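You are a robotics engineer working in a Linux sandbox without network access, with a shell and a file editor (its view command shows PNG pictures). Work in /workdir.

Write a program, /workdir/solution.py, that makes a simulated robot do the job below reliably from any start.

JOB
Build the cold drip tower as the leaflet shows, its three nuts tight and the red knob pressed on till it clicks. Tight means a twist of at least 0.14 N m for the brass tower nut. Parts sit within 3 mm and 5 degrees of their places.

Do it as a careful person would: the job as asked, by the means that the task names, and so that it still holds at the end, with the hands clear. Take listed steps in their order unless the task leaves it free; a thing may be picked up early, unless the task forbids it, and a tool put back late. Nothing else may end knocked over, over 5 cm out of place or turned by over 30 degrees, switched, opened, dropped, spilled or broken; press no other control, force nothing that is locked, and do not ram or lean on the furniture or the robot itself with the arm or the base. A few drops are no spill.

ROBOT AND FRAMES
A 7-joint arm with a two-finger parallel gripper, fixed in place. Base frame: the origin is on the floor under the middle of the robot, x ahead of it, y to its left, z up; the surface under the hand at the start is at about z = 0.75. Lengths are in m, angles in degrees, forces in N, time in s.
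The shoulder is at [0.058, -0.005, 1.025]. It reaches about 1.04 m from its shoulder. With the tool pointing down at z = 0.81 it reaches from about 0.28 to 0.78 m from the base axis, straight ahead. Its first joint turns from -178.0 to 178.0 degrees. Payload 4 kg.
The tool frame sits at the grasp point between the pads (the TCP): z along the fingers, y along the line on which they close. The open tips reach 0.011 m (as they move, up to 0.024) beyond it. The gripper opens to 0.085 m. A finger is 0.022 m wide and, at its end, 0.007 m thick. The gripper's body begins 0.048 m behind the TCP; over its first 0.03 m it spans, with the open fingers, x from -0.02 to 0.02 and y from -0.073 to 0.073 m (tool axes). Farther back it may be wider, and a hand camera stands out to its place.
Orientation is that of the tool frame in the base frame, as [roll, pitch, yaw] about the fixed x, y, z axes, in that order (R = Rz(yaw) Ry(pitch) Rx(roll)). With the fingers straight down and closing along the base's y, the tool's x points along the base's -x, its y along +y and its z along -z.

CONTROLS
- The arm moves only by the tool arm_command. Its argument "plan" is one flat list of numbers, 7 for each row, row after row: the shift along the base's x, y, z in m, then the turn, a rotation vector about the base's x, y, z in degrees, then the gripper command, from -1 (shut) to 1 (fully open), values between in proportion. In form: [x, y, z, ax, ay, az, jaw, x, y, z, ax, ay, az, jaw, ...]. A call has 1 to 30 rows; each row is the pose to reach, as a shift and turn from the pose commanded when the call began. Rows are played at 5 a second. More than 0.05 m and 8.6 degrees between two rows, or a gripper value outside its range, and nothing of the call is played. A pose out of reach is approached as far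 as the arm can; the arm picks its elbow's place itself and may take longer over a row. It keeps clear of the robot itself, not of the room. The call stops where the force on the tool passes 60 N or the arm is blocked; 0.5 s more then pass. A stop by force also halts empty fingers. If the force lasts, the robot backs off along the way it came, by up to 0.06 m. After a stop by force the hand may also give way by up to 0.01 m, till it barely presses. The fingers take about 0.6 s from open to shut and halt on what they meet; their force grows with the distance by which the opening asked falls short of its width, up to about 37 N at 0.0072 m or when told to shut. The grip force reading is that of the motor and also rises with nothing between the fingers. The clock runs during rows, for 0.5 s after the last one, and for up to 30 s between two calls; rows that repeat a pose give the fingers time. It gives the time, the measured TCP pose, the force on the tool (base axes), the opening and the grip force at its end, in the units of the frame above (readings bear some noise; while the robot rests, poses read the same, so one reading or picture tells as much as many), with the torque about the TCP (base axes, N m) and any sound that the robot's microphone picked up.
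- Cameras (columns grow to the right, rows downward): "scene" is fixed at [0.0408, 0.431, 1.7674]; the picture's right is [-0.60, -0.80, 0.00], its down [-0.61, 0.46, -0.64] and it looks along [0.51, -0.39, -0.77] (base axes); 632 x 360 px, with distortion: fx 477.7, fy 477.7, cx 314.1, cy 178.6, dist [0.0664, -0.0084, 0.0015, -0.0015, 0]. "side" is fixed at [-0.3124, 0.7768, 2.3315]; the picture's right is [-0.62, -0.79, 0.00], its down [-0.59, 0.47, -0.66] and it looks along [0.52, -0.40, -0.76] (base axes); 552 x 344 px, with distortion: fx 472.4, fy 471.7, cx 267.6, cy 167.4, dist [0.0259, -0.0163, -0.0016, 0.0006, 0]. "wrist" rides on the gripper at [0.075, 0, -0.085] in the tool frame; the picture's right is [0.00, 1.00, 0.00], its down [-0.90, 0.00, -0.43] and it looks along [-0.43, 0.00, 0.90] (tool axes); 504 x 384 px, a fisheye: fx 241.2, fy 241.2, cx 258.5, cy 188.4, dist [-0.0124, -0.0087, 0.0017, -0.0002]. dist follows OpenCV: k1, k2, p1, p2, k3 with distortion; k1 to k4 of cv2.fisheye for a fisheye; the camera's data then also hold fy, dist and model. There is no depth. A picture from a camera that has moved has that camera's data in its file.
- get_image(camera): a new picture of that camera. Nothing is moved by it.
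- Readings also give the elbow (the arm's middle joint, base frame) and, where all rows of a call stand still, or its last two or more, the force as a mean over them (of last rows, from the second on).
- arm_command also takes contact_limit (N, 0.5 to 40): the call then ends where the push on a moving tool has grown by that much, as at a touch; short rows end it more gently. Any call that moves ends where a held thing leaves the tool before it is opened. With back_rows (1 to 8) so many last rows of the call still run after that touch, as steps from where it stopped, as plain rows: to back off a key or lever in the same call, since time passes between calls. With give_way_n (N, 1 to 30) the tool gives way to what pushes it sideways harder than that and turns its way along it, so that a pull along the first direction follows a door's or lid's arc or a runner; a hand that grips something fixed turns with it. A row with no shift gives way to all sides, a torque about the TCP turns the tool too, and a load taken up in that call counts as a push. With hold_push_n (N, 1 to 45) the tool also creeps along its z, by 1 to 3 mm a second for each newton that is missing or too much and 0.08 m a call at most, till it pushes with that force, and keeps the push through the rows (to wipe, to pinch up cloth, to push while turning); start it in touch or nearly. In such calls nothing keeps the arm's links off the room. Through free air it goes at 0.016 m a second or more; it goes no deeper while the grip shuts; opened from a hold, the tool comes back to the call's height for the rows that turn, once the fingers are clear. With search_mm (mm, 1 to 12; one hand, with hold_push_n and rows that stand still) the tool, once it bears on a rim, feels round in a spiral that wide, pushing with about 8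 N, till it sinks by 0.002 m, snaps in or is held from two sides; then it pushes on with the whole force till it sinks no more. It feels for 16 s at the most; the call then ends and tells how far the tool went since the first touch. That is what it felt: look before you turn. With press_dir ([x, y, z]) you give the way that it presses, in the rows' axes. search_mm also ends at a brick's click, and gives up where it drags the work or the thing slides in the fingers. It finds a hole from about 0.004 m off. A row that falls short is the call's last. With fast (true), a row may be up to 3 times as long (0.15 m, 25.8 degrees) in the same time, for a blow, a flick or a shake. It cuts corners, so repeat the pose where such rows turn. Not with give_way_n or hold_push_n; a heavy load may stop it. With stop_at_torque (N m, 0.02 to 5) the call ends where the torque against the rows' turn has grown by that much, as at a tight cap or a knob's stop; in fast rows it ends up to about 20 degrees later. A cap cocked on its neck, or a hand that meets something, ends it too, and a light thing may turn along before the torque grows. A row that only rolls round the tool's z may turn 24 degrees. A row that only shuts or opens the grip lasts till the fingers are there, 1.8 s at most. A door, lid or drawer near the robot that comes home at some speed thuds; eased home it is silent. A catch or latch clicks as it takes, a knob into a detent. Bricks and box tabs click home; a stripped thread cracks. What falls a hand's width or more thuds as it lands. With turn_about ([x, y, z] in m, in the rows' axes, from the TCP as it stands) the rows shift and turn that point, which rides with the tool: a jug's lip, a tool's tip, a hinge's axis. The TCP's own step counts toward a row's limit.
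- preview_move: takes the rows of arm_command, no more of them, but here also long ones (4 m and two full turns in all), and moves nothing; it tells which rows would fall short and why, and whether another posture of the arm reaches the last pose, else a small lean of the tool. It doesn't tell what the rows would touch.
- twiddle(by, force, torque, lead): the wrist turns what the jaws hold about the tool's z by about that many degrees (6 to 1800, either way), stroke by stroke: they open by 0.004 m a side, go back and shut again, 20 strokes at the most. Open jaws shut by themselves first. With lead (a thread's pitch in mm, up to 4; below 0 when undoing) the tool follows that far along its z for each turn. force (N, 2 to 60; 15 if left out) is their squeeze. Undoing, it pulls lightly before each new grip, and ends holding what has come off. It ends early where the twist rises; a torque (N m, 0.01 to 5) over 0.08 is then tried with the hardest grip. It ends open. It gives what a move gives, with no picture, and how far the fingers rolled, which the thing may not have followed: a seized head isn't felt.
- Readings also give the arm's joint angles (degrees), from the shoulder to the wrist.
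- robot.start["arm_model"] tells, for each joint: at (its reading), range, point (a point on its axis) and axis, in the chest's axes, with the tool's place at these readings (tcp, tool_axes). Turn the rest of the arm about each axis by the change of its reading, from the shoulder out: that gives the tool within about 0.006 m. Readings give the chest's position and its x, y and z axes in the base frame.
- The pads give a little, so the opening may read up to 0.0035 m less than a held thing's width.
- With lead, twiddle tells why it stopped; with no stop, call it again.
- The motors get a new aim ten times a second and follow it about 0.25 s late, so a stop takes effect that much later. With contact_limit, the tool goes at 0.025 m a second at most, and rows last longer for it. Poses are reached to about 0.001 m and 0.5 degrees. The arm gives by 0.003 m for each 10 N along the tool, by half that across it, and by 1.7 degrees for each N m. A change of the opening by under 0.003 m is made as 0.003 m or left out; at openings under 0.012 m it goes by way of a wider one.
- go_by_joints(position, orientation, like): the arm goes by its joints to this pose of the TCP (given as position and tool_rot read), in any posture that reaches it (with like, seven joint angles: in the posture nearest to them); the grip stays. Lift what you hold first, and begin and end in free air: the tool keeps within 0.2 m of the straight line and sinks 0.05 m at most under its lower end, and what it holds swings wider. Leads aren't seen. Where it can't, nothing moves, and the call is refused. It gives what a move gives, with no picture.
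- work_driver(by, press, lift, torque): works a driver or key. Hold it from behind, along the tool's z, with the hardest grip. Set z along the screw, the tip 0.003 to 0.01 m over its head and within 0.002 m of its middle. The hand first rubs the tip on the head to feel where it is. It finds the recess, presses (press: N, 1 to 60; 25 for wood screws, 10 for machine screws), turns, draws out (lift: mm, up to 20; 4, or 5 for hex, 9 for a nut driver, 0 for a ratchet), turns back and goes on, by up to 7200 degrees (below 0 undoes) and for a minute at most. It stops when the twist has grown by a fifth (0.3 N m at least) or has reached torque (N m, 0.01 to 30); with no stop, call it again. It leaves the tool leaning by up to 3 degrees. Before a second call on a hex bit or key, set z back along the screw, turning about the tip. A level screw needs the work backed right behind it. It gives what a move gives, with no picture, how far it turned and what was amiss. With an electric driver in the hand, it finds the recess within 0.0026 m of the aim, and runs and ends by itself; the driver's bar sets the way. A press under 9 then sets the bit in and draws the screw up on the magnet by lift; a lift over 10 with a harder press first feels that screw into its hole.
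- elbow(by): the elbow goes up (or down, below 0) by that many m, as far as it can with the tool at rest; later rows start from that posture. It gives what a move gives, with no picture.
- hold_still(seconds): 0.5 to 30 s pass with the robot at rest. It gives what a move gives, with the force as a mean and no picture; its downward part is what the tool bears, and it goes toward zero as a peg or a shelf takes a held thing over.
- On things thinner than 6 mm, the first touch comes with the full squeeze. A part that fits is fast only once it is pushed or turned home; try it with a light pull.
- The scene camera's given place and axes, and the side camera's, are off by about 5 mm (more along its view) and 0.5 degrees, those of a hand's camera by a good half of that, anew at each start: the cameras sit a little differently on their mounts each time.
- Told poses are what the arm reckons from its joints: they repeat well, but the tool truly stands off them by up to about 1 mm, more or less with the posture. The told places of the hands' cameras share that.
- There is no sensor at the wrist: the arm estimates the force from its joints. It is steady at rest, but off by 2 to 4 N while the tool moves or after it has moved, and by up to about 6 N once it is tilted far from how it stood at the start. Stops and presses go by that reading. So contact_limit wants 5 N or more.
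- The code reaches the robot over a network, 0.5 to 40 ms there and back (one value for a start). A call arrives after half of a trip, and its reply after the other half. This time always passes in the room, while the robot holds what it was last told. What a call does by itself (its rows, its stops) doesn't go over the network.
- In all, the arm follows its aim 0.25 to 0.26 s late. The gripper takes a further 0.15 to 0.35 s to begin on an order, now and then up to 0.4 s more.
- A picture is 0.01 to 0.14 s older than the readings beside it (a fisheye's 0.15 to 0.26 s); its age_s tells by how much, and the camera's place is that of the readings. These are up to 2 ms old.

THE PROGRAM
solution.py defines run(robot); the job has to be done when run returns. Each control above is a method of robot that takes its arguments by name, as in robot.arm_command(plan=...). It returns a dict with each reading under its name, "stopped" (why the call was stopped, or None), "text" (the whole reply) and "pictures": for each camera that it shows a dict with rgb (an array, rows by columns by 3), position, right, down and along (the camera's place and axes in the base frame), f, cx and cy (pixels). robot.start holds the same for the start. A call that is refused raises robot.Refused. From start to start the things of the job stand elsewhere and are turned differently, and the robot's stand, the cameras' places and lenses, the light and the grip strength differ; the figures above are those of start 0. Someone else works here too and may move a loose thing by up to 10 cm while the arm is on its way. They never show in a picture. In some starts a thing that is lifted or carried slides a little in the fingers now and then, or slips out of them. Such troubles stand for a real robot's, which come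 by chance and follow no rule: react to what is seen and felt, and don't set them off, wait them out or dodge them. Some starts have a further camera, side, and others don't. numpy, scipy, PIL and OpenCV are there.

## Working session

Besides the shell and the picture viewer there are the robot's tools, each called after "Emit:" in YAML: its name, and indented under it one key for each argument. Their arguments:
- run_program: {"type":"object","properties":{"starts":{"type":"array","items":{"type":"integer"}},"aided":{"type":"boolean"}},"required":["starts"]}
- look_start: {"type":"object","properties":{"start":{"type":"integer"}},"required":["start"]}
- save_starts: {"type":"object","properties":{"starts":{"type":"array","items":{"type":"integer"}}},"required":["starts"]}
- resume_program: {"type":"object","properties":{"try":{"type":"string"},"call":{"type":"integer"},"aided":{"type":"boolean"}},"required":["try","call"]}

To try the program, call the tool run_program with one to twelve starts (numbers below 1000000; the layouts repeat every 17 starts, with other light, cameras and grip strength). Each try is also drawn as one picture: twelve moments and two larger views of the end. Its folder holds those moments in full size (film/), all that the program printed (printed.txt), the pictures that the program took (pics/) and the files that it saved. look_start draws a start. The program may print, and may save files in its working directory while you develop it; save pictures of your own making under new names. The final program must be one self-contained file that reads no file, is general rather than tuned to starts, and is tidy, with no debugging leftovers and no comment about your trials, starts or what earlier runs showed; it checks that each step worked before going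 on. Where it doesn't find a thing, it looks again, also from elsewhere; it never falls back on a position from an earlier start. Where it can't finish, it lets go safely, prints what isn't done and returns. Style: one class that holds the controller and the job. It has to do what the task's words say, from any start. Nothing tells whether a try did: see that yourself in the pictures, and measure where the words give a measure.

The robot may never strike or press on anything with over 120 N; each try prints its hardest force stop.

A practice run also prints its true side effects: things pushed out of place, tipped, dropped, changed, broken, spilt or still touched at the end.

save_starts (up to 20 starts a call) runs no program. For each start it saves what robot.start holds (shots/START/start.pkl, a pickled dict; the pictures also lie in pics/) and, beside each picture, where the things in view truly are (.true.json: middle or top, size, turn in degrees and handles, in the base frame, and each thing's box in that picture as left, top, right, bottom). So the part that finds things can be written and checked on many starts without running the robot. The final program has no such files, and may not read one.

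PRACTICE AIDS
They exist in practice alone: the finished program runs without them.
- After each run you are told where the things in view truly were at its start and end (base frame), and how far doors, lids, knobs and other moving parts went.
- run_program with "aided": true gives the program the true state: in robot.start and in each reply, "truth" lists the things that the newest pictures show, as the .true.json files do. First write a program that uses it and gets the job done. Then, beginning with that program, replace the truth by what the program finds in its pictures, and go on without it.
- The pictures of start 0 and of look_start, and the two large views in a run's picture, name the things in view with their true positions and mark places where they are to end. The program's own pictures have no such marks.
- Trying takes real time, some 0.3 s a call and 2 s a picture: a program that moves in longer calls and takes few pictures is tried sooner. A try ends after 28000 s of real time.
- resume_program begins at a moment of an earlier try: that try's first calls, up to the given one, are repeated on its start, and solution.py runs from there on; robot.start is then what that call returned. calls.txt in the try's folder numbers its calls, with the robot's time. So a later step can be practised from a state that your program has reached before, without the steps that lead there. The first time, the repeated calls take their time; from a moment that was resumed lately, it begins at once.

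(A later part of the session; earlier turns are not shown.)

```bash
cd /workdir && wc -l src/*.py && cat src/00_head.py src/05_picture.py src/10_parts.py
```

```text
  105 src/00_head.py
  101 src/05_picture.py
  133 src/10_parts.py
  240 src/20_arm.py
  237 src/30_eye.py
   91 src/35_survey.py
  114 src/40_plan.py
  301 src/50_job.py
 1322 total
"""Builds the cold drip tower of the leaflet, guided by the wrist camera and by touch.

Lengths are in m and angles in degrees, except joint angles, which are in radians.
"""
import itertools
from types import SimpleNamespace as Record

import cv2
import numpy as np
from scipy.spatial.transform import Rotation

MM = 0.001
UP = np.array([0.0, 0.0, 1.0])
TABLE = 0.75
FULL_WIDTH = 0.085
HAND_LENGTH = 0.31


def unit(v):
    return v / (np.linalg.norm(v, axis=-1, keepdims=True) + 1e-12)


def level(angle):
    """Horizontal unit vectors at these compass angles."""
    a = np.radians(angle)
    return np.stack([np.cos(a), np.sin(a), 0 * a], -1)


def bearing(v):
    return np.degrees(np.arctan2(v[..., 1], v[..., 0]))


def span(v):
    """Horizontal length."""
    return np.hypot(v[..., 0], v[..., 1])


def wrap(angle, period=360.0):
    return (angle + period / 2) % period - period / 2


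def turn(vector):
    return Rotation.from_rotvec(vector, degrees=True).as_matrix()


def turn_between(R0, R1):
    return Rotation.from_matrix(R1 @ np.swapaxes(R0, -1, -2)).as_rotvec(degrees=True)


def aim(heading, lean):
    """Tool axes with the camera on the heading's side and the fingers leaning that way."""
    heading, lean = np.broadcast_arrays(np.asarray(heading, float), np.radians(lean)[...])
    z = level(heading) * np.sin(lean)[..., None] - UP * np.cos(lean)[..., None]
    y = level(heading - 90)
    return np.stack([np.cross(y, z), y, z], -1)


def at_height(p, z):
    return np.array([p[0], p[1], z])


def balls(corner, opposite, radius):
    """Spheres (x, y, z, radius) that fill a box."""
    axes = []
    for low, high in np.sort([corner, opposite], 0).T:
        room = max(high - low - 2 * radius, 0)
        axes.append((low + high - room) / 2 + np.linspace(0, room, int(np.ceil(room / radius / 1.3)) + 1))
    return np.array([(*c, radius) for c in itertools.product(*axes)])


def link(start, end, half_depth, radius):
    """Spheres that fill a finger link running between two (y, z) points of the tool frame."""
    count = int(np.ceil(np.linalg.norm(np.subtract(end, start)) / radius / 1.3)) + 1
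    across = balls((-half_depth, 0, 0), (half_depth, 0, 0), radius)[:, 0]
    return np.array([(x, y, z, radius) for y, z in np.linspace(start, end, count) for x in across])


def tip_reach(width):
    """How far the fingertips stand beyond the TCP at this opening."""
    return np.sqrt(0.05715 ** 2 - (width / 2 - 0.0049) ** 2) - 0.032


def hand_shape(width):
    """The hand at this opening as spheres in the tool frame."""
    half, tip = width / 2 / MM, tip_reach(width) / MM
    knee = (half + 26, tip - 48)
    root = (np.interp(half, [0, 9.5, 31], [57, 60, 64]), np.interp(half, [0, 9.5, 31, 42.5], [-66, -72, -85, -92]))
    finger = np.vstack([
        balls((-11, half, tip - 38), (11, half + 7, tip), 3.5),
        link((half + 9, tip - 23), (half + 9, tip - 38), 11, 4.5),
        link((half + 8, tip - 46), knee, 13.5, 6.5),
        link(knee, root, 13.5, 6.5),
        link(root, (34, -92), 13.5, 7),
        link((half + 8, tip - 52), (13, -84), 19.5, 6)])
    body = np.vstack([
        balls((-20, -22, -49), (20, 22, -80), 8),
        balls((-30, -42, -80), (30, 42, -106), 13),
        balls((-55, -16, -86), (-30, 16, -122), 7),
        balls((33, -45, -150), (72, 45, -172), 11),
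        [(82, y, -101, 16) for y in (-4, 4)],
        [(x, y, z, 8) for x, z in np.linspace((37, -123), (72, -108), 5) for y in (-6, 6)],
        [(0, 0, z, 38.5) for z in range(-122, -240, -16)],
        [(0, 0, z, 48) for z in range(-250, -340, -22)]])
    return np.vstack([finger, finger * [1, -1, 1, 1], body]) * MM

def remounted(view, mount):
    """The same view from a camera that is shifted and turned by this much, in its own axes."""
    return Record(**{**vars(view), "eye": view.eye + view.R @ mount[:3], "R": view.R @ turn(mount[3:])})


def project(view, points):
    x, y, z = np.moveaxis((points - view.eye) @ view.R, -1, 0)
    off_axis = np.hypot(x, y) + 1e-12
    angle = np.minimum(np.arctan2(off_axis, z), 1.5)
    scale = angle * np.polyval([*view.dist[::-1], 1], angle ** 2) / off_axis
    return np.stack([x * scale, y * scale], -1) * view.f + view.centre


def lookup(image, pixels, method=cv2.INTER_LINEAR):
    """Values of an image at a two-dimensional array of pixel places; zero outside it."""
    return cv2.remap(image, pixels.astype(np.float32), None, method)


def edge_field(image, clear):
    """Cosine and sine of twice the edge normal's angle, fading to zero where there is no edge."""
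    dx, dy = cv2.Scharr(image, -1, 1, 0) / 32, cv2.Scharr(image, -1, 0, 1) / 32
    xx, yy, xy = (dx * dx).sum(2), (dy * dy).sum(2), (dx * dy).sum(2)
    grain = np.median((xx + yy)[clear]) if clear.any() else 0
    return np.dstack([xx - yy, 2 * xy]) * (clear / (xx + yy + 4 * grain + 3))[..., None].astype(np.float32)


def nearest_edges(view, pixels, normals, reach):
    """How far along its normal each pixel is from a marked edge, and whether there is one in reach."""
    steps = np.arange(-reach - 1.25, reach + 1.3, 0.25)
    profile = lookup(view.image, pixels[:, None] + steps[:, None] * normals[:, None], cv2.INTER_CUBIC)
    slope = np.linalg.norm(profile[:, 6:] - profile[:, :-6], axis=2)
    before, here, after, steps = slope[:, :-2], slope[:, 1:-1], slope[:, 2:], steps[4:-4]
    merit = np.where((here >= before) & (here > after), np.sqrt(here) * np.exp(-(steps / reach) ** 2), 0)
    best = np.arange(len(pixels)), merit.argmax(1)
    fraction = (before - after)[best] / np.minimum(before - 2 * here + after, -1e-6)[best] / 2
    return steps[best[1]] + 0.25 * fraction, np.where(merit[best] > 0, np.clip(here[best] / 12 - 0.4, 0, 1), 0)


def trace(view, outline, p, R):
    """For a stack of poses: an outline's points, their pixels and normals, and which face the camera."""
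    points, along, facing = (outline[:, i:i + 3] @ np.swapaxes(R, 1, 2) for i in (0, 3, 6))
    points, girth = points + p[:, None], outline[:, 9:]
    side = np.cross(along, view.eye - points)
    ratio = np.minimum(np.abs(girth) / np.linalg.norm(side, axis=2, keepdims=True), 1)
    points = points + np.abs(girth) * ratio * np.cross(unit(side), along) + girth * np.sqrt(1 - ratio ** 2) * unit(side)
    pixels = project(view, points)
    normals = unit(project(view, points + 0.1 * MM * along) - pixels)[..., ::-1] * [1, -1]
    return points, pixels, normals, ((facing * unit(view.eye - points)).sum(2) > -0.02) & (ratio[..., 0] < 0.6)


def circle(radius, z, centre=(0, 0), angles=None, solid=False):
    """Outline rows (point, tangent, facing, girth) of a level circle; sizes in mm.

    A circle low on a solid part shows only on the side that faces the camera."""
    if angles is None:
        angles = np.linspace(0, 360, int(np.clip(2.4 * radius, 14, 60)), endpoint=False)
    out = level(np.asarray(angles, float))
    return np.hstack([(radius * out + (*centre, z)) * MM, np.cross(UP, out), out * solid, 0 * out[:, :1]])


def wall(radius, low, high, centre=(0, 0), spacing=6):
    """Outline rows of the two flanks of an upright cylinder; sizes in mm."""
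    heights = np.linspace(low, high, int((high - low) / spacing) + 2)
    return np.array([(*centre, z, *UP / MM, 0, 0, 0, girth) for z in heights for girth in (-radius, radius)]) * MM


def turned(outline, R):
    return np.hstack([outline[:, i:i + 3] @ R.T for i in (0, 3, 6)] + [outline[:, 9:]])


def joint_outline(group):
    """The outline of several things together, about the first one's foot."""
    return np.vstack([turned(thing.kind.outline, thing.R) + [*thing.p - group[0].p, *[0] * 7] for thing in group])


def displace(group, motion):
    """Shifts several things together and turns them about the first one's foot."""
    pivot, R = group[0].p, turn(motion[3:])
    for thing in group:
        thing.p, thing.R = pivot + R @ (thing.p - pivot) + motion[:3], R @ thing.R


def columns_of(thing):
    """A standing thing as upright cylinders (x, y, radius, top)."""
    solids = thing.kind.solids
    spots = thing.p + (solids[:, :3] * [1, 1, 0]) @ thing.R.T
    return np.c_[spots[:, :2], solids[:, 2], spots[:, 2] + solids[:, 3]]


def spheres_of(kind):
    """A part as spheres about its foot."""
    found = []
    for x, y, radius, top in kind.solids:
        size = min(radius, 0.006)
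        for z in np.linspace(size, max(top - size, size), int(top / size / 1.6) + 1):
            for ring in np.arange(radius - size, -MM, -1.6 * size):
                angles = np.linspace(0, 360, int(5 * ring / size) + 2)[1:]
                found += [(*centre, size) for centre in (x, y, z) + ring * level(angles)]
    return np.array(found)


ROD_CIRCLE = 0.062
LEAST_MERIT, CLOSE_MERIT = 0.25, 0.35
THIRDS = np.array([0.0, 120.0, 240.0])
ROD_SPOTS = ROD_CIRCLE / MM * level(THIRDS)[:, :2]


def kind(name, count, solids, outline, rings=(), face=None, tint=None, grip=(0, 0, 0), **more):
    """A kind of part; sizes in mm, from the middle of its foot.

    solids: upright cylinders (x, y, radius, top) that contain it. outline: the edges that it shows.
    rings: the circles (radius, height) by which it is first found. face: points that show its tint.
    grip: the width between the pads, their height, and how far the fingertips reach past that."""
    solids = np.array(solids, float) * MM
    width, grip_height, grip_depth = np.array(grip) * MM
    return Record(**{
        "name": name, "count": count, "solids": solids, "outline": np.vstack(outline), "rings": np.array(rings) * MM,
        "face": face, "tint": tint, "width": width, "grip_height": grip_height, "grip_depth": grip_depth,
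        "height": solids[:, 3].max(), "radius": (span(solids) + solids[:, 2]).max(), "stands_at": TABLE,
        "glass": False, "three_armed": False, "turns": np.arange(0, 360, 5.0),
        "tint_spread": (0.28, 0.12, 0.14), "least_merit": LEAST_MERIT, **more})


def shelf_outline():
    arm = np.vstack([
        circle(44, 12, angles=np.arange(26, 95, 5.2)), circle(3.7, 12, (62, 0)),
        circle(13, 12, (62, 0), np.arange(-75, 76, 15)),
        [np.r_[np.array([x, side * (19.2 - x / 10), 12]) * MM, unit(np.array([10, -side, 0])), 0, 0, 0, 0]
         for x in (47, 52, 57) for side in (-1, 1)]])
    return [circle(24.3, 12)] + [turned(arm, turn(UP * angle)) for angle in THIRDS]


BASE = kind("base", 1, [(0, 0, 80, 16), (0, 0, 38, 22)] + [(*spot, 3, 254) for spot in ROD_SPOTS],
            [circle(79.4, 15), circle(33.1, 20.7), circle(38.1, 20.7)]
            + [row for spot in ROD_SPOTS for row in (wall(2.75, 30, 251, spot, 9), circle(2.35, 254, spot))],
            [(79.4, 15), (33.1, 20), (38.1, 20)], three_armed=True)
SHELF = kind("shelf", 2, [(0, 0, 44, 12)] + [(*spot * k, 13.5, 12) for spot in ROD_SPOTS for k in (0.75, 1)],
             shelf_outline(), [(24.3, 12), (44, 12)], grip=(20, 10, 7), three_armed=True, turns=THIRDS)
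PILLAR = kind("pillar", 6, [(0, 0, 9, 100)],
              [circle(8.8, 100), circle(3.4, 100), wall(8.7, 10, 95, spacing=9), circle(8.7, 0, solid=True)],
              [(8.8, 100), (3.4, 100)], grip=(17.5, 88, 14), stands_at=TABLE + 0.01)
CARAFE = kind("carafe", 1, [(0, 0, 31.7, 62), (0, 0, 27.1, 70)], [circle(27.1, 70), circle(24.2, 70), circle(31.9, 51), circle(31.9, 38)],
              [(26, 70), (31.9, 51), (31.9, 38)], circle(31.5, 44), (-0.33, 0.13, 0.03), (63, 50, 14), glass=True)
FUNNEL = kind("funnel", 1, [(0, 0, 28, 17)], [circle(28.1, 17)],
              [(28.1, 17)], circle(20, 15), (-0.16, 0.7, 0.47), (56, 14.7, 6))
DISH = kind("dish", 1, [(0, 0, 30.5, 14.5)], [circle(30.5, 14.5)],
            [(30.5, 14.5)], circle(14, 6), (0.5, 0.14, 0.04), (60, 11, 7))
LID = kind("lid", 1, [(0, 0, 31, 16)], [circle(31.1, 16), circle(3.9, 16)],
           [(31.1, 16), (3.9, 16)], circle(18, 16), (-0.1, 0.31, 0.24), (63, 13, 5))
AMBER = kind("amber glass", 1, [(0, 0, 28, 62)], [circle(28, 62), circle(25.2, 62), circle(28, 14), wall(28, 20, 56)],
             [(28, 62), (28, 14)], circle(15, 30), (-0.28, 0.29, 0.4), (55, 50, 12), glass=True)
BLUE = kind("blue glass", 1, [(0, 0, 31.9, 78)],
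            [circle(31.9, 78), circle(29, 78), circle(31.6, 14), wall(31.6, 20, 72), circle(7.9, 19.6)],
            [(31.6, 78), (31.6, 14)], circle(18, 40), (-0.13, -0.17, -0.3), (63.5, 64, 12),
            glass=True, least_merit=0.12)
FILTER = kind("filter", 1, [(0, 0, 19.5, 4), (0, 0, 5.6, 54)],
              [circle(19.4, 4), circle(5.4, 54, angles=np.arange(0, 360, 12)), wall(1.8, 14, 42, spacing=4)],
              [(19.4, 4), (5.4, 54)], circle(12, 4), (0.08, 0.08, -0.05), (11.5, 50, 7))
NUT = kind("nut", 3, [(0, 0, 10.5, 14.8)], [circle(10.5, 14.8), circle(3.2, 14.8), wall(10.5, 6, 12)],
           [(10.5, 12)], circle(6.8, 14.8), (0, 0.2, 0.42), (21, 11.5, 8), tint_spread=(0.28, 0.12, 0.3))
KNOB = kind("knob", 1, [(0, 0, 9.6, 14)], [circle(9.3, 14), circle(9.6, 0.5, solid=True), wall(9.6, 3, 10)],
            [(9.4, 12)], circle(4.5, 14), (-0.12, 0.62, 0.39), (19.3, 11.5, 8))
NEEDLE = kind("needle", 1, [(0, 0, 3.5, 100), (0, 0, 6.5, 32)],
              [circle(3.3, 100), wall(3.4, 42, 97, spacing=5), circle(6.3, 30)],
              [], wall(0, 45, 95), (-0.55, 0.06, 0.38), (7, 92, 8), stands_at=TABLE + 0.012, least_merit=0.12)
RACK = kind("rack", 1, [(x, y, 27, 10) for x in range(-50, 101, 25) for y in (-25, 25)]
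            + [(x, y, 5, 35) for x in (-50, 0, 50) for y in (-26, 26)] + [(98, 0, 12, 28)], [circle(11, 26, (98, 0))])
ROD = kind("rod", 3, [(0, 0, 3, 254)], [wall(2.75, 30, 251)], grip=(6, 50, 16), turns=np.zeros(1))
LOOKALIKES = [[SHELF], [CARAFE, FUNNEL, DISH, LID, AMBER, BLUE], [FILTER, NUT, KNOB]]
ON_THE_TABLE = sum(LOOKALIKES, [])
NEEDLE_SPOT = 0.098


def step(part, on, seat, entry, leans, rod=None, offsets=(0,)):
    """A step of the leaflet: the part, what centres it, the height of its foot when home and when it first
    meets the tower, the hand's leans that suit it, and which rod it goes on, counted from the farthest."""
    return Record(kind=part, on=on, seat=TABLE + seat * MM, entry=TABLE + entry * MM, leans=leans, rod=rod,
                  offsets=np.array(offsets) * MM)


STEPS = [
    step(CARAFE, BASE, 16, 23, (-5, 0, -10, 5), offsets=(0, 4, -4)),
    step(FUNNEL, CARAFE, 79, 86, (-5, 0, -10, 5), offsets=(0, 4, -4)),
    *[step(PILLAR, BASE, 16, 254, (58, 64, 52, 70), rod) for rod in range(3)],
    step(SHELF, BASE, 116, 254, (0, 5, -5, 10, -10)),
    step(AMBER, SHELF, 114, 128, (0, 5, -5, 10), offsets=(0, 4, -4)),
    step(FILTER, AMBER, 118, 176, (0, 4, -4)),
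    step(DISH, AMBER, 173, 176, (0, 8, 15)),
    *[step(PILLAR, BASE, 128, 254, (25, 35, 45), rod) for rod in range(3)],
    step(SHELF, BASE, 228, 254, (15, 10, 20, 25)),
    *[step(NUT, BASE, 245.5, 254, (0,), rod) for rod in range(3)],
    step(BLUE, SHELF, 220, 240, (10, 0, 20, 30)),
    step(NEEDLE, BLUE, 224, 240, (0, 8, 15, 25)),
    step(LID, BLUE, 292.3, 298, (10, 0, 20)),
    step(KNOB, NEEDLE, 314.4, 324, (0, 8, 15))]

ON_TABLE = np.diag([3 * MM, 3 * MM, 0, 0, 0, 3])[[0, 1, 5]]
MOUNT_DOUBT = np.diag([3 * MM, 3 * MM, 7 * MM, 0.4, 0.4, 0.4])
OPPONENTS = np.array([[1 / 3, 1, 0.5], [1 / 3, -1, 0.5], [1 / 3, 0, -1]])
ARM_ROOM = 0.56
FARTHEST_ROD, BASE_DISTANCE = 0.645, 0.56
NUT_HOME, NUT_TORQUE, NUT_PITCH = TABLE + 0.24, 0.2, 1.0
KNOB_HOME = TABLE + 0.3096
LEAST_AGILITY = 0.035
LEAST_GAP = 2 * MM
SIGHT_LINE = np.array([(75 * k, 0, -85 * k, 7) for k in np.linspace(0.25, 1, 10)]) * MM
PICK_SPARE, PLACE_SPARE, ROD_SPARE = 16 * MM, 8 * MM, 25 * MM
CELL = 2 * MM
MAP = np.stack(np.meshgrid(np.arange(-0.4, 1.1, CELL), np.arange(-1.05, 1.05, CELL), [0.0]), -1)[:, :, 0]


def cell_of(points):
    return (points[..., :2] - MAP[0, 0, :2]) / CELL


def grips_for(part, leans, offsets=(0,)):
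    """Ways to hold a part, as TCP poses in its own frame.

    A shelf is held by its ring, and a rod with the pads facing the way that it is to be dragged."""
    spots = [(np.zeros(3), 0, 0)]
    if part is SHELF:
        spots = [(0.034 * level(60 + off), 60 + off + side, 0.1 * abs(off))
                 for off in range(-18, 19, 6) for side in (90, -90)]
    if part is ROD:
        spots = [(np.zeros(3), side + off, 0.1 * abs(off)) for off in range(-50, 51, 10) for side in (90, -90)]
    grips = []
    for (rank, lean), offset, (spot, heading, cost) in itertools.product(enumerate(leans), offsets, spots):
        R = aim(heading, lean)
        height = max(part.grip_height, 3 * MM - part.grip_depth * R[2, 2] + 0.011 * abs(R[2, 0]))
        p = spot + UP * height - R @ [offset, 0, tip_reach(part.width) - part.grip_depth]
        grips.append(Record(p=p, R=R, cost=(cost + 0.5 * rank) * MM + 0.2 * abs(offset)))
    return grips
```

```bash
cd /workdir && cat src/20_arm.py
```

```text
class TowerBuilder:
    """The controller of arm and camera, and the job."""

    def __init__(self, robot):
        self.robot = robot
        self.now = robot.start
        self.jaw = 1.0
        self.things, self.decoys = [], []
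        self.base = self.rack = self.rods = self.held = self.grip = self.traced = None
        self.surveys, self.calibrated, self.sounds = 0, False, ""
        self.bare = self.top = None
        self.room = np.float32(ARM_ROOM - span(MAP))
        self.mount = np.zeros(6)
        model, chest = self.now["arm_model"], np.array(self.now["chest axes"]).T
        self.zero = np.radians(model["at"])
        self.limits = np.radians(model["range"])
        self.pivots = np.array(model["point"]) @ chest.T + self.now["chest position"]
        self.axes = unit(np.array(model["axis"]) @ chest.T)
        self.tool_at_zero = chest @ model["tcp"] + self.now["chest position"], chest @ np.array(model["tool_axes"]).T
        self.shoulder = at_height(self.pivots[0], self.pivots[1][2])

    # ------------------------------------------------------------------ readings and plain moves

    @property
    def p(self):
        return np.array(self.now["position"])

    @property
    def R(self):
        return Rotation.from_euler("xyz", self.now["tool_rot"], degrees=True).as_matrix()

    @property
    def q(self):
        return np.radians(self.now["joint angles"])

    @property
    def width(self):
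        return float(np.clip(self.now["opening"], 0, FULL_WIDTH))

    @property
    def force(self):
        return np.array(self.now["ft_force"])

    def take(self, reply):
        """Notes the readings of a reply; what is held moves with the tool."""
        self.now = reply
        self.sounds += str(reply.get("heard", ""))
        if self.held:
            self.held.R = self.R @ self.grip.R.T
            self.held.p = self.p - self.held.R @ self.grip.p

    def play(self, rows, **options):
        """Runs rows of shift and turn with the present grip; tells whether they all ran."""
        plan = [float(v) for row in rows for v in (*row, self.jaw)]
        self.take(self.robot.arm_command(plan=plan, **options))
        why = self.now["stopped"] or ""
        if "passed its limit" in why or "left the tool" in why:
            raise RuntimeError(why)
        return not why and "out of reach" not in self.now["text"]

    def shift(self, by, twist=(0, 0, 0), step=0.03, **options):
        """Moves the tool in a straight line; tells whether it got there."""
        whole = np.concatenate([by, twist])
        count = int(max(1, np.ceil(np.linalg.norm(by) / step), np.ceil(np.linalg.norm(twist) / 6)))
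        for done in range(0, count, 30):
            if not self.play([whole * (i + 1) / count for i in range(min(30, count - done))], **options):
                return False
        return True

    def move(self, p, R=None, **options):
        return self.shift(p - self.p, np.zeros(3) if R is None else turn_between(self.R, R), **options)

    def set_jaws(self, width):
        self.jaw = float(np.clip(2 * width / FULL_WIDTH - 1, -1, 1))
        self.play([np.zeros(6)] * 2)

    def rest(self):
        self.take(self.robot.hold_still(seconds=0.5))

    # ------------------------------------------------------------------ kinematics and clearance

    def forward(self, q):
        """TCP, tool axes, joint points and joint axes for a stack of postures."""
        R, t = np.tile(np.eye(3), (len(q), 1, 1)), np.zeros((len(q), 3))
        points, axes = [], []
        for pivot, axis, angle in zip(self.pivots, self.axes, (q - self.zero).T):
            points.append(R @ pivot + t)
            axes.append(R @ axis)
            cross = np.cross(np.eye(3), axis)
            R = R @ (np.eye(3) + np.sin(angle)[:, None, None] * cross + (1 - np.cos(angle))[:, None, None] * (cross @ cross))
            t = points[-1] - R @ pivot
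        return R @ self.tool_at_zero[0] + t, R @ self.tool_at_zero[1], np.stack(points, 1), np.stack(axes, 1)

    def elbow_up(self, p, R):
        """Rough postures for a stack of poses, with the arm in one upright plane."""
        upper, fore = np.linalg.norm(self.pivots[[3, 5]] - self.pivots[[1, 3]], axis=1)
        wrist = p - HAND_LENGTH * R[:, :, 2] - self.shoulder
        far = np.clip(np.linalg.norm(wrist, axis=1), 0.2, upper + fore - 0.002)
        q = np.zeros((len(p), 7))
        q[:, 0] = np.arctan2(wrist[:, 1], wrist[:, 0])
        q[:, 1] = np.arctan2(span(wrist), wrist[:, 2]) - np.arccos((upper ** 2 + far ** 2 - fore ** 2) / (2 * upper * far))
        q[:, 3] = np.arccos((far ** 2 - upper ** 2 - fore ** 2) / (2 * upper * fore))
        rest = Rotation.from_euler("ZY", np.c_[q[:, 0], q[:, 1] + q[:, 3]]).inv().as_matrix() @ (R * [-1, -1, 1])
        q[:, 4] = -np.arctan(rest[:, 1, 2] / (rest[:, 0, 2] + 1e-9))
        q[:, 5] = np.arctan2(rest[:, 0, 2] * np.cos(q[:, 4]) - rest[:, 1, 2] * np.sin(q[:, 4]), rest[:, 2, 2])
        rest = Rotation.from_euler("ZY", np.c_[-q[:, 4], q[:, 5]]).inv().as_matrix() @ rest
        q[:, 6] = -np.arctan2(rest[:, 1, 0], rest[:, 0, 0])
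        flipped = wrap(q * [1, 1, 1, 1, 1, -1, 1] + [0, 0, 0, 0, np.pi, 0, np.pi], 2 * np.pi)
        nearer = np.linalg.norm(flipped - self.q, axis=1) < np.linalg.norm(q - self.q, axis=1)
        fits = np.all(np.abs(flipped[:, [4, 6]]) < np.radians([135, 155]), 1)
        return np.where((fits & (nearer | (np.abs(q[:, 6]) > np.radians(165))))[:, None], flipped, q)

    @staticmethod
    def jacobian(tcp, points, axes):
        return np.concatenate([np.cross(axes, tcp[:, None] - points), 0.3 * axes], 2)

    def agility(self, q):
        """How far a stack of postures is from those in which the tool cannot go every way."""
        tcp, _, points, axes = self.forward(q)
        return np.linalg.svd(self.jacobian(tcp, points, axes), compute_uv=False)[:, -1]

    def inverse(self, p, R, q=None):
        """Postures for a stack of poses, followed up from q if given, and which of them are usable."""
        q = self.elbow_up(p, R) if q is None else q
        for _ in range(8):
            tcp, axes_now, points, axes = self.forward(q)
            error = np.hstack([p - tcp, 0.3 * np.radians(turn_between(axes_now, R))])
            J = self.jacobian(tcp, points, axes)
            step = (J @ np.linalg.solve(np.swapaxes(J, 1, 2) @ J + 1e-4 * np.eye(6), error[..., None]))[..., 0]
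            q = q + step * np.minimum(1, 0.3 / (np.abs(step).max(1, keepdims=True) + 1e-9))
        spare = np.degrees(np.minimum(q - self.limits[:, 0], self.limits[:, 1] - q))
        usable = (np.linalg.norm(error, axis=1) < 0.5 * MM) & np.all(spare > [5, 5, 5, 4, 6, 3, 6], 1)
        return q, usable & (q[:, 3] > np.radians(14)) & (span(points[:, 5] - self.shoulder) > 0.2)

    def columns(self, skip=()):
        """Everything that stands about, as upright cylinders (x, y, radius, top)."""
        standing = [thing for thing in self.things if not any(thing is other for other in (*skip, self.held))]
        return np.vstack([np.zeros((0, 4))] + [columns_of(thing) for thing in standing])

    def clearance(self, q, spheres, columns, landing=False):
        """Least distance from spheres in the tool frame, and from the forearm, to the surroundings.

        For the end of a way straight down (landing), what stays wholly under the hand does not count."""
        tcp, R, joints, _ = self.forward(q)
        forearm = joints[:, [3]] + np.linspace(0, 1, 8)[:, None] * (joints[:, [5]] - joints[:, [3]])
        centres = np.float32(np.concatenate([tcp[:, None] + spheres[:, :3] @ np.swapaxes(R, 1, 2), forearm], 1))
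        radii = np.float32(np.concatenate([spheres[:, 3], np.full(8, 0.055)]))
        lowest = (centres[..., 2] - radii).min(1)
        gap = np.where(landing & (lowest > TABLE + LEAST_GAP), 1, lowest - TABLE)
        gap = np.minimum(gap, (lookup(self.room, cell_of(centres)) - radii).min(1))
        for x, y, radius, top in np.float32(columns):
            near = (lowest < top + (0.5 * MM if landing else 0.05)) & (span(tcp - (x, y, 0)) < 0.45)
            out = np.hypot(centres[near, :, 0] - x, centres[near, :, 1] - y) - radius
            over = centres[near, :, 2] - top
            apart = np.where((out > 0) & (over > 0), np.hypot(out, over), np.maximum(out, over))
            gap[near] = np.minimum(gap[near], (apart - radii).min(1))
        return gap

    def load_shape(self):
        """The hand as it is, with what it holds."""
        spheres = hand_shape(self.width)
        if self.held:
            load = spheres_of(self.held.kind)
            load[:, :3] = (load[:, :3] - self.grip.p) @ self.grip.R
            spheres = np.vstack([spheres, load])
        return spheres

    def climb(self, q, height, sidestep=np.zeros(3)):
        """Postures that lead from q straight up to this height, drawn in only as far as the reach asks."""
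        p, R = (v[0] for v in self.forward(q[None])[:2])
        route = [q]
        for z in np.linspace(p[2], height, int(np.ceil((height - p[2]) / 0.04)) + 1)[1:] if height > p[2] else ():
            wrist = at_height(p, z) + sidestep * min((z - p[2]) / 0.1, 1) - HAND_LENGTH * R[:, 2] - self.shoulder
            distance = np.clip(span(wrist), 0.23, np.sqrt(max(0.725 ** 2 - wrist[2] ** 2, 0.08)))
            goal = self.shoulder + at_height(wrist * distance / span(wrist), wrist[2]) + HAND_LENGTH * R[:, 2]
            posture = self.inverse(goal[None], R[None], route[-1][None])[0][0]
            route.append(np.clip(posture, self.limits[:, 0] + 0.03, self.limits[:, 1] - 0.03))
        return route

    @staticmethod
    def filled_in(route, pitch):
        legs = [np.linspace(a, b, int(np.abs(b - a).max() / pitch) + 2)[1:] for a, b in zip(route, route[1:])]
        return np.vstack([route[0], *legs])

    def route_margin(self, route, spheres, columns):
        """By how much a route of postures keeps more distance than is wanted, at its worst place."""
        path = self.filled_in(route, 0.04)
        gap, tcp = self.clearance(path, spheres, columns), self.forward(path)[0]
        from_ends = [min(0.6 * gap[end], gap[end] - MM) + 0.04 * np.abs(path - path[end]).max(1) for end in (0, -1)]
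        wanted = np.minimum(0.025, np.minimum(*from_ends))
        agility = self.agility(path)
        stiff = agility.min() - min(LEAST_AGILITY, *agility[[0, -1]]) * 0.7
        return min((gap - wanted).min(), span(tcp - self.shoulder).min() - 0.2, 0.3 * stiff)

    def travel(self, goal):
        """Goes to a posture, over or round whatever stands in the way."""
        spheres, columns, chance = self.load_shape(), self.columns(), np.random.default_rng(0)
        heights = [(0, 0), (0.95, 0), (0, 0.95), (0.95, 0.95), (1.12, 0), (0, 1.12), (1.12, 0.95), (0.95, 1.12),
                   (1.12, 1.12), (1.2, 1.2), (1.27, 1.27)]
        best = -1, None
        for attempt in range(len(heights) * 6):
            sidesteps = chance.normal(0, 0.07, (2, 3)) * [1, 1, 0] * (attempt >= len(heights))
            first, second = heights[attempt % len(heights)]
            route = self.climb(self.q, first, sidesteps[0]) + self.climb(goal, second, sidesteps[1])[::-1]
            best = max(best, (self.route_margin(route, spheres, columns), route), key=lambda entry: entry[0])
            if best[0] >= 0:
                break
        if best[0] < -0.012:
            raise RuntimeError("there is no free way for the arm")
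        self.follow(best[1], spheres, columns)

    def follow(self, route, spheres, columns):
        """Takes the tool along a route; where the arm has room, its elbow is brought back to the route too."""
        path = self.filled_in(route, 0.01)
        tcp, R = self.forward(path)[:2]
        pace = np.maximum(np.linalg.norm(np.diff(tcp, axis=0), axis=1) / 0.035,
                          np.linalg.norm(turn_between(R[:-1], R[1:]), axis=1) / 6)
        rows = np.append(np.flatnonzero(np.diff(np.cumsum(pace) // 1)), len(path) - 1)
        for part in np.array_split(rows, len(rows) // 18 + 1):
            self.play(np.hstack([tcp[part] - self.p, turn_between(self.R, R[part])]))
            if self.now["stopped"]:
                raise RuntimeError("the arm was stopped on its way: %s" % self.now["stopped"])
            wanted = path[part[-1]]
            elbows = self.forward(np.array([self.q, wanted]))[2][:, 3]
            astray = np.linalg.norm(self.p - tcp[part[-1]]) > 0.01 or np.linalg.norm(turn_between(self.R, R[part[-1]])) > 4
            if astray or np.linalg.norm(elbows[0] - elbows[1]) > 0.09:
                has_room = self.clearance(np.linspace(self.q, wanted, 12), spheres, columns).min() > 0.02
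                if not (has_room and self.go_by_joints(wanted)) and astray:
                    raise RuntimeError("the arm could not follow its way")

    def go_by_joints(self, q):
        tcp, R = (v[0] for v in self.forward(q[None])[:2])
        try:
            self.take(self.robot.go_by_joints(
                position=tcp.tolist(), orientation=Rotation.from_matrix(R).as_euler("xyz", degrees=True).tolist(),
                like=np.degrees(q).tolist()))
        except self.robot.Refused:
            return False
        return True
```

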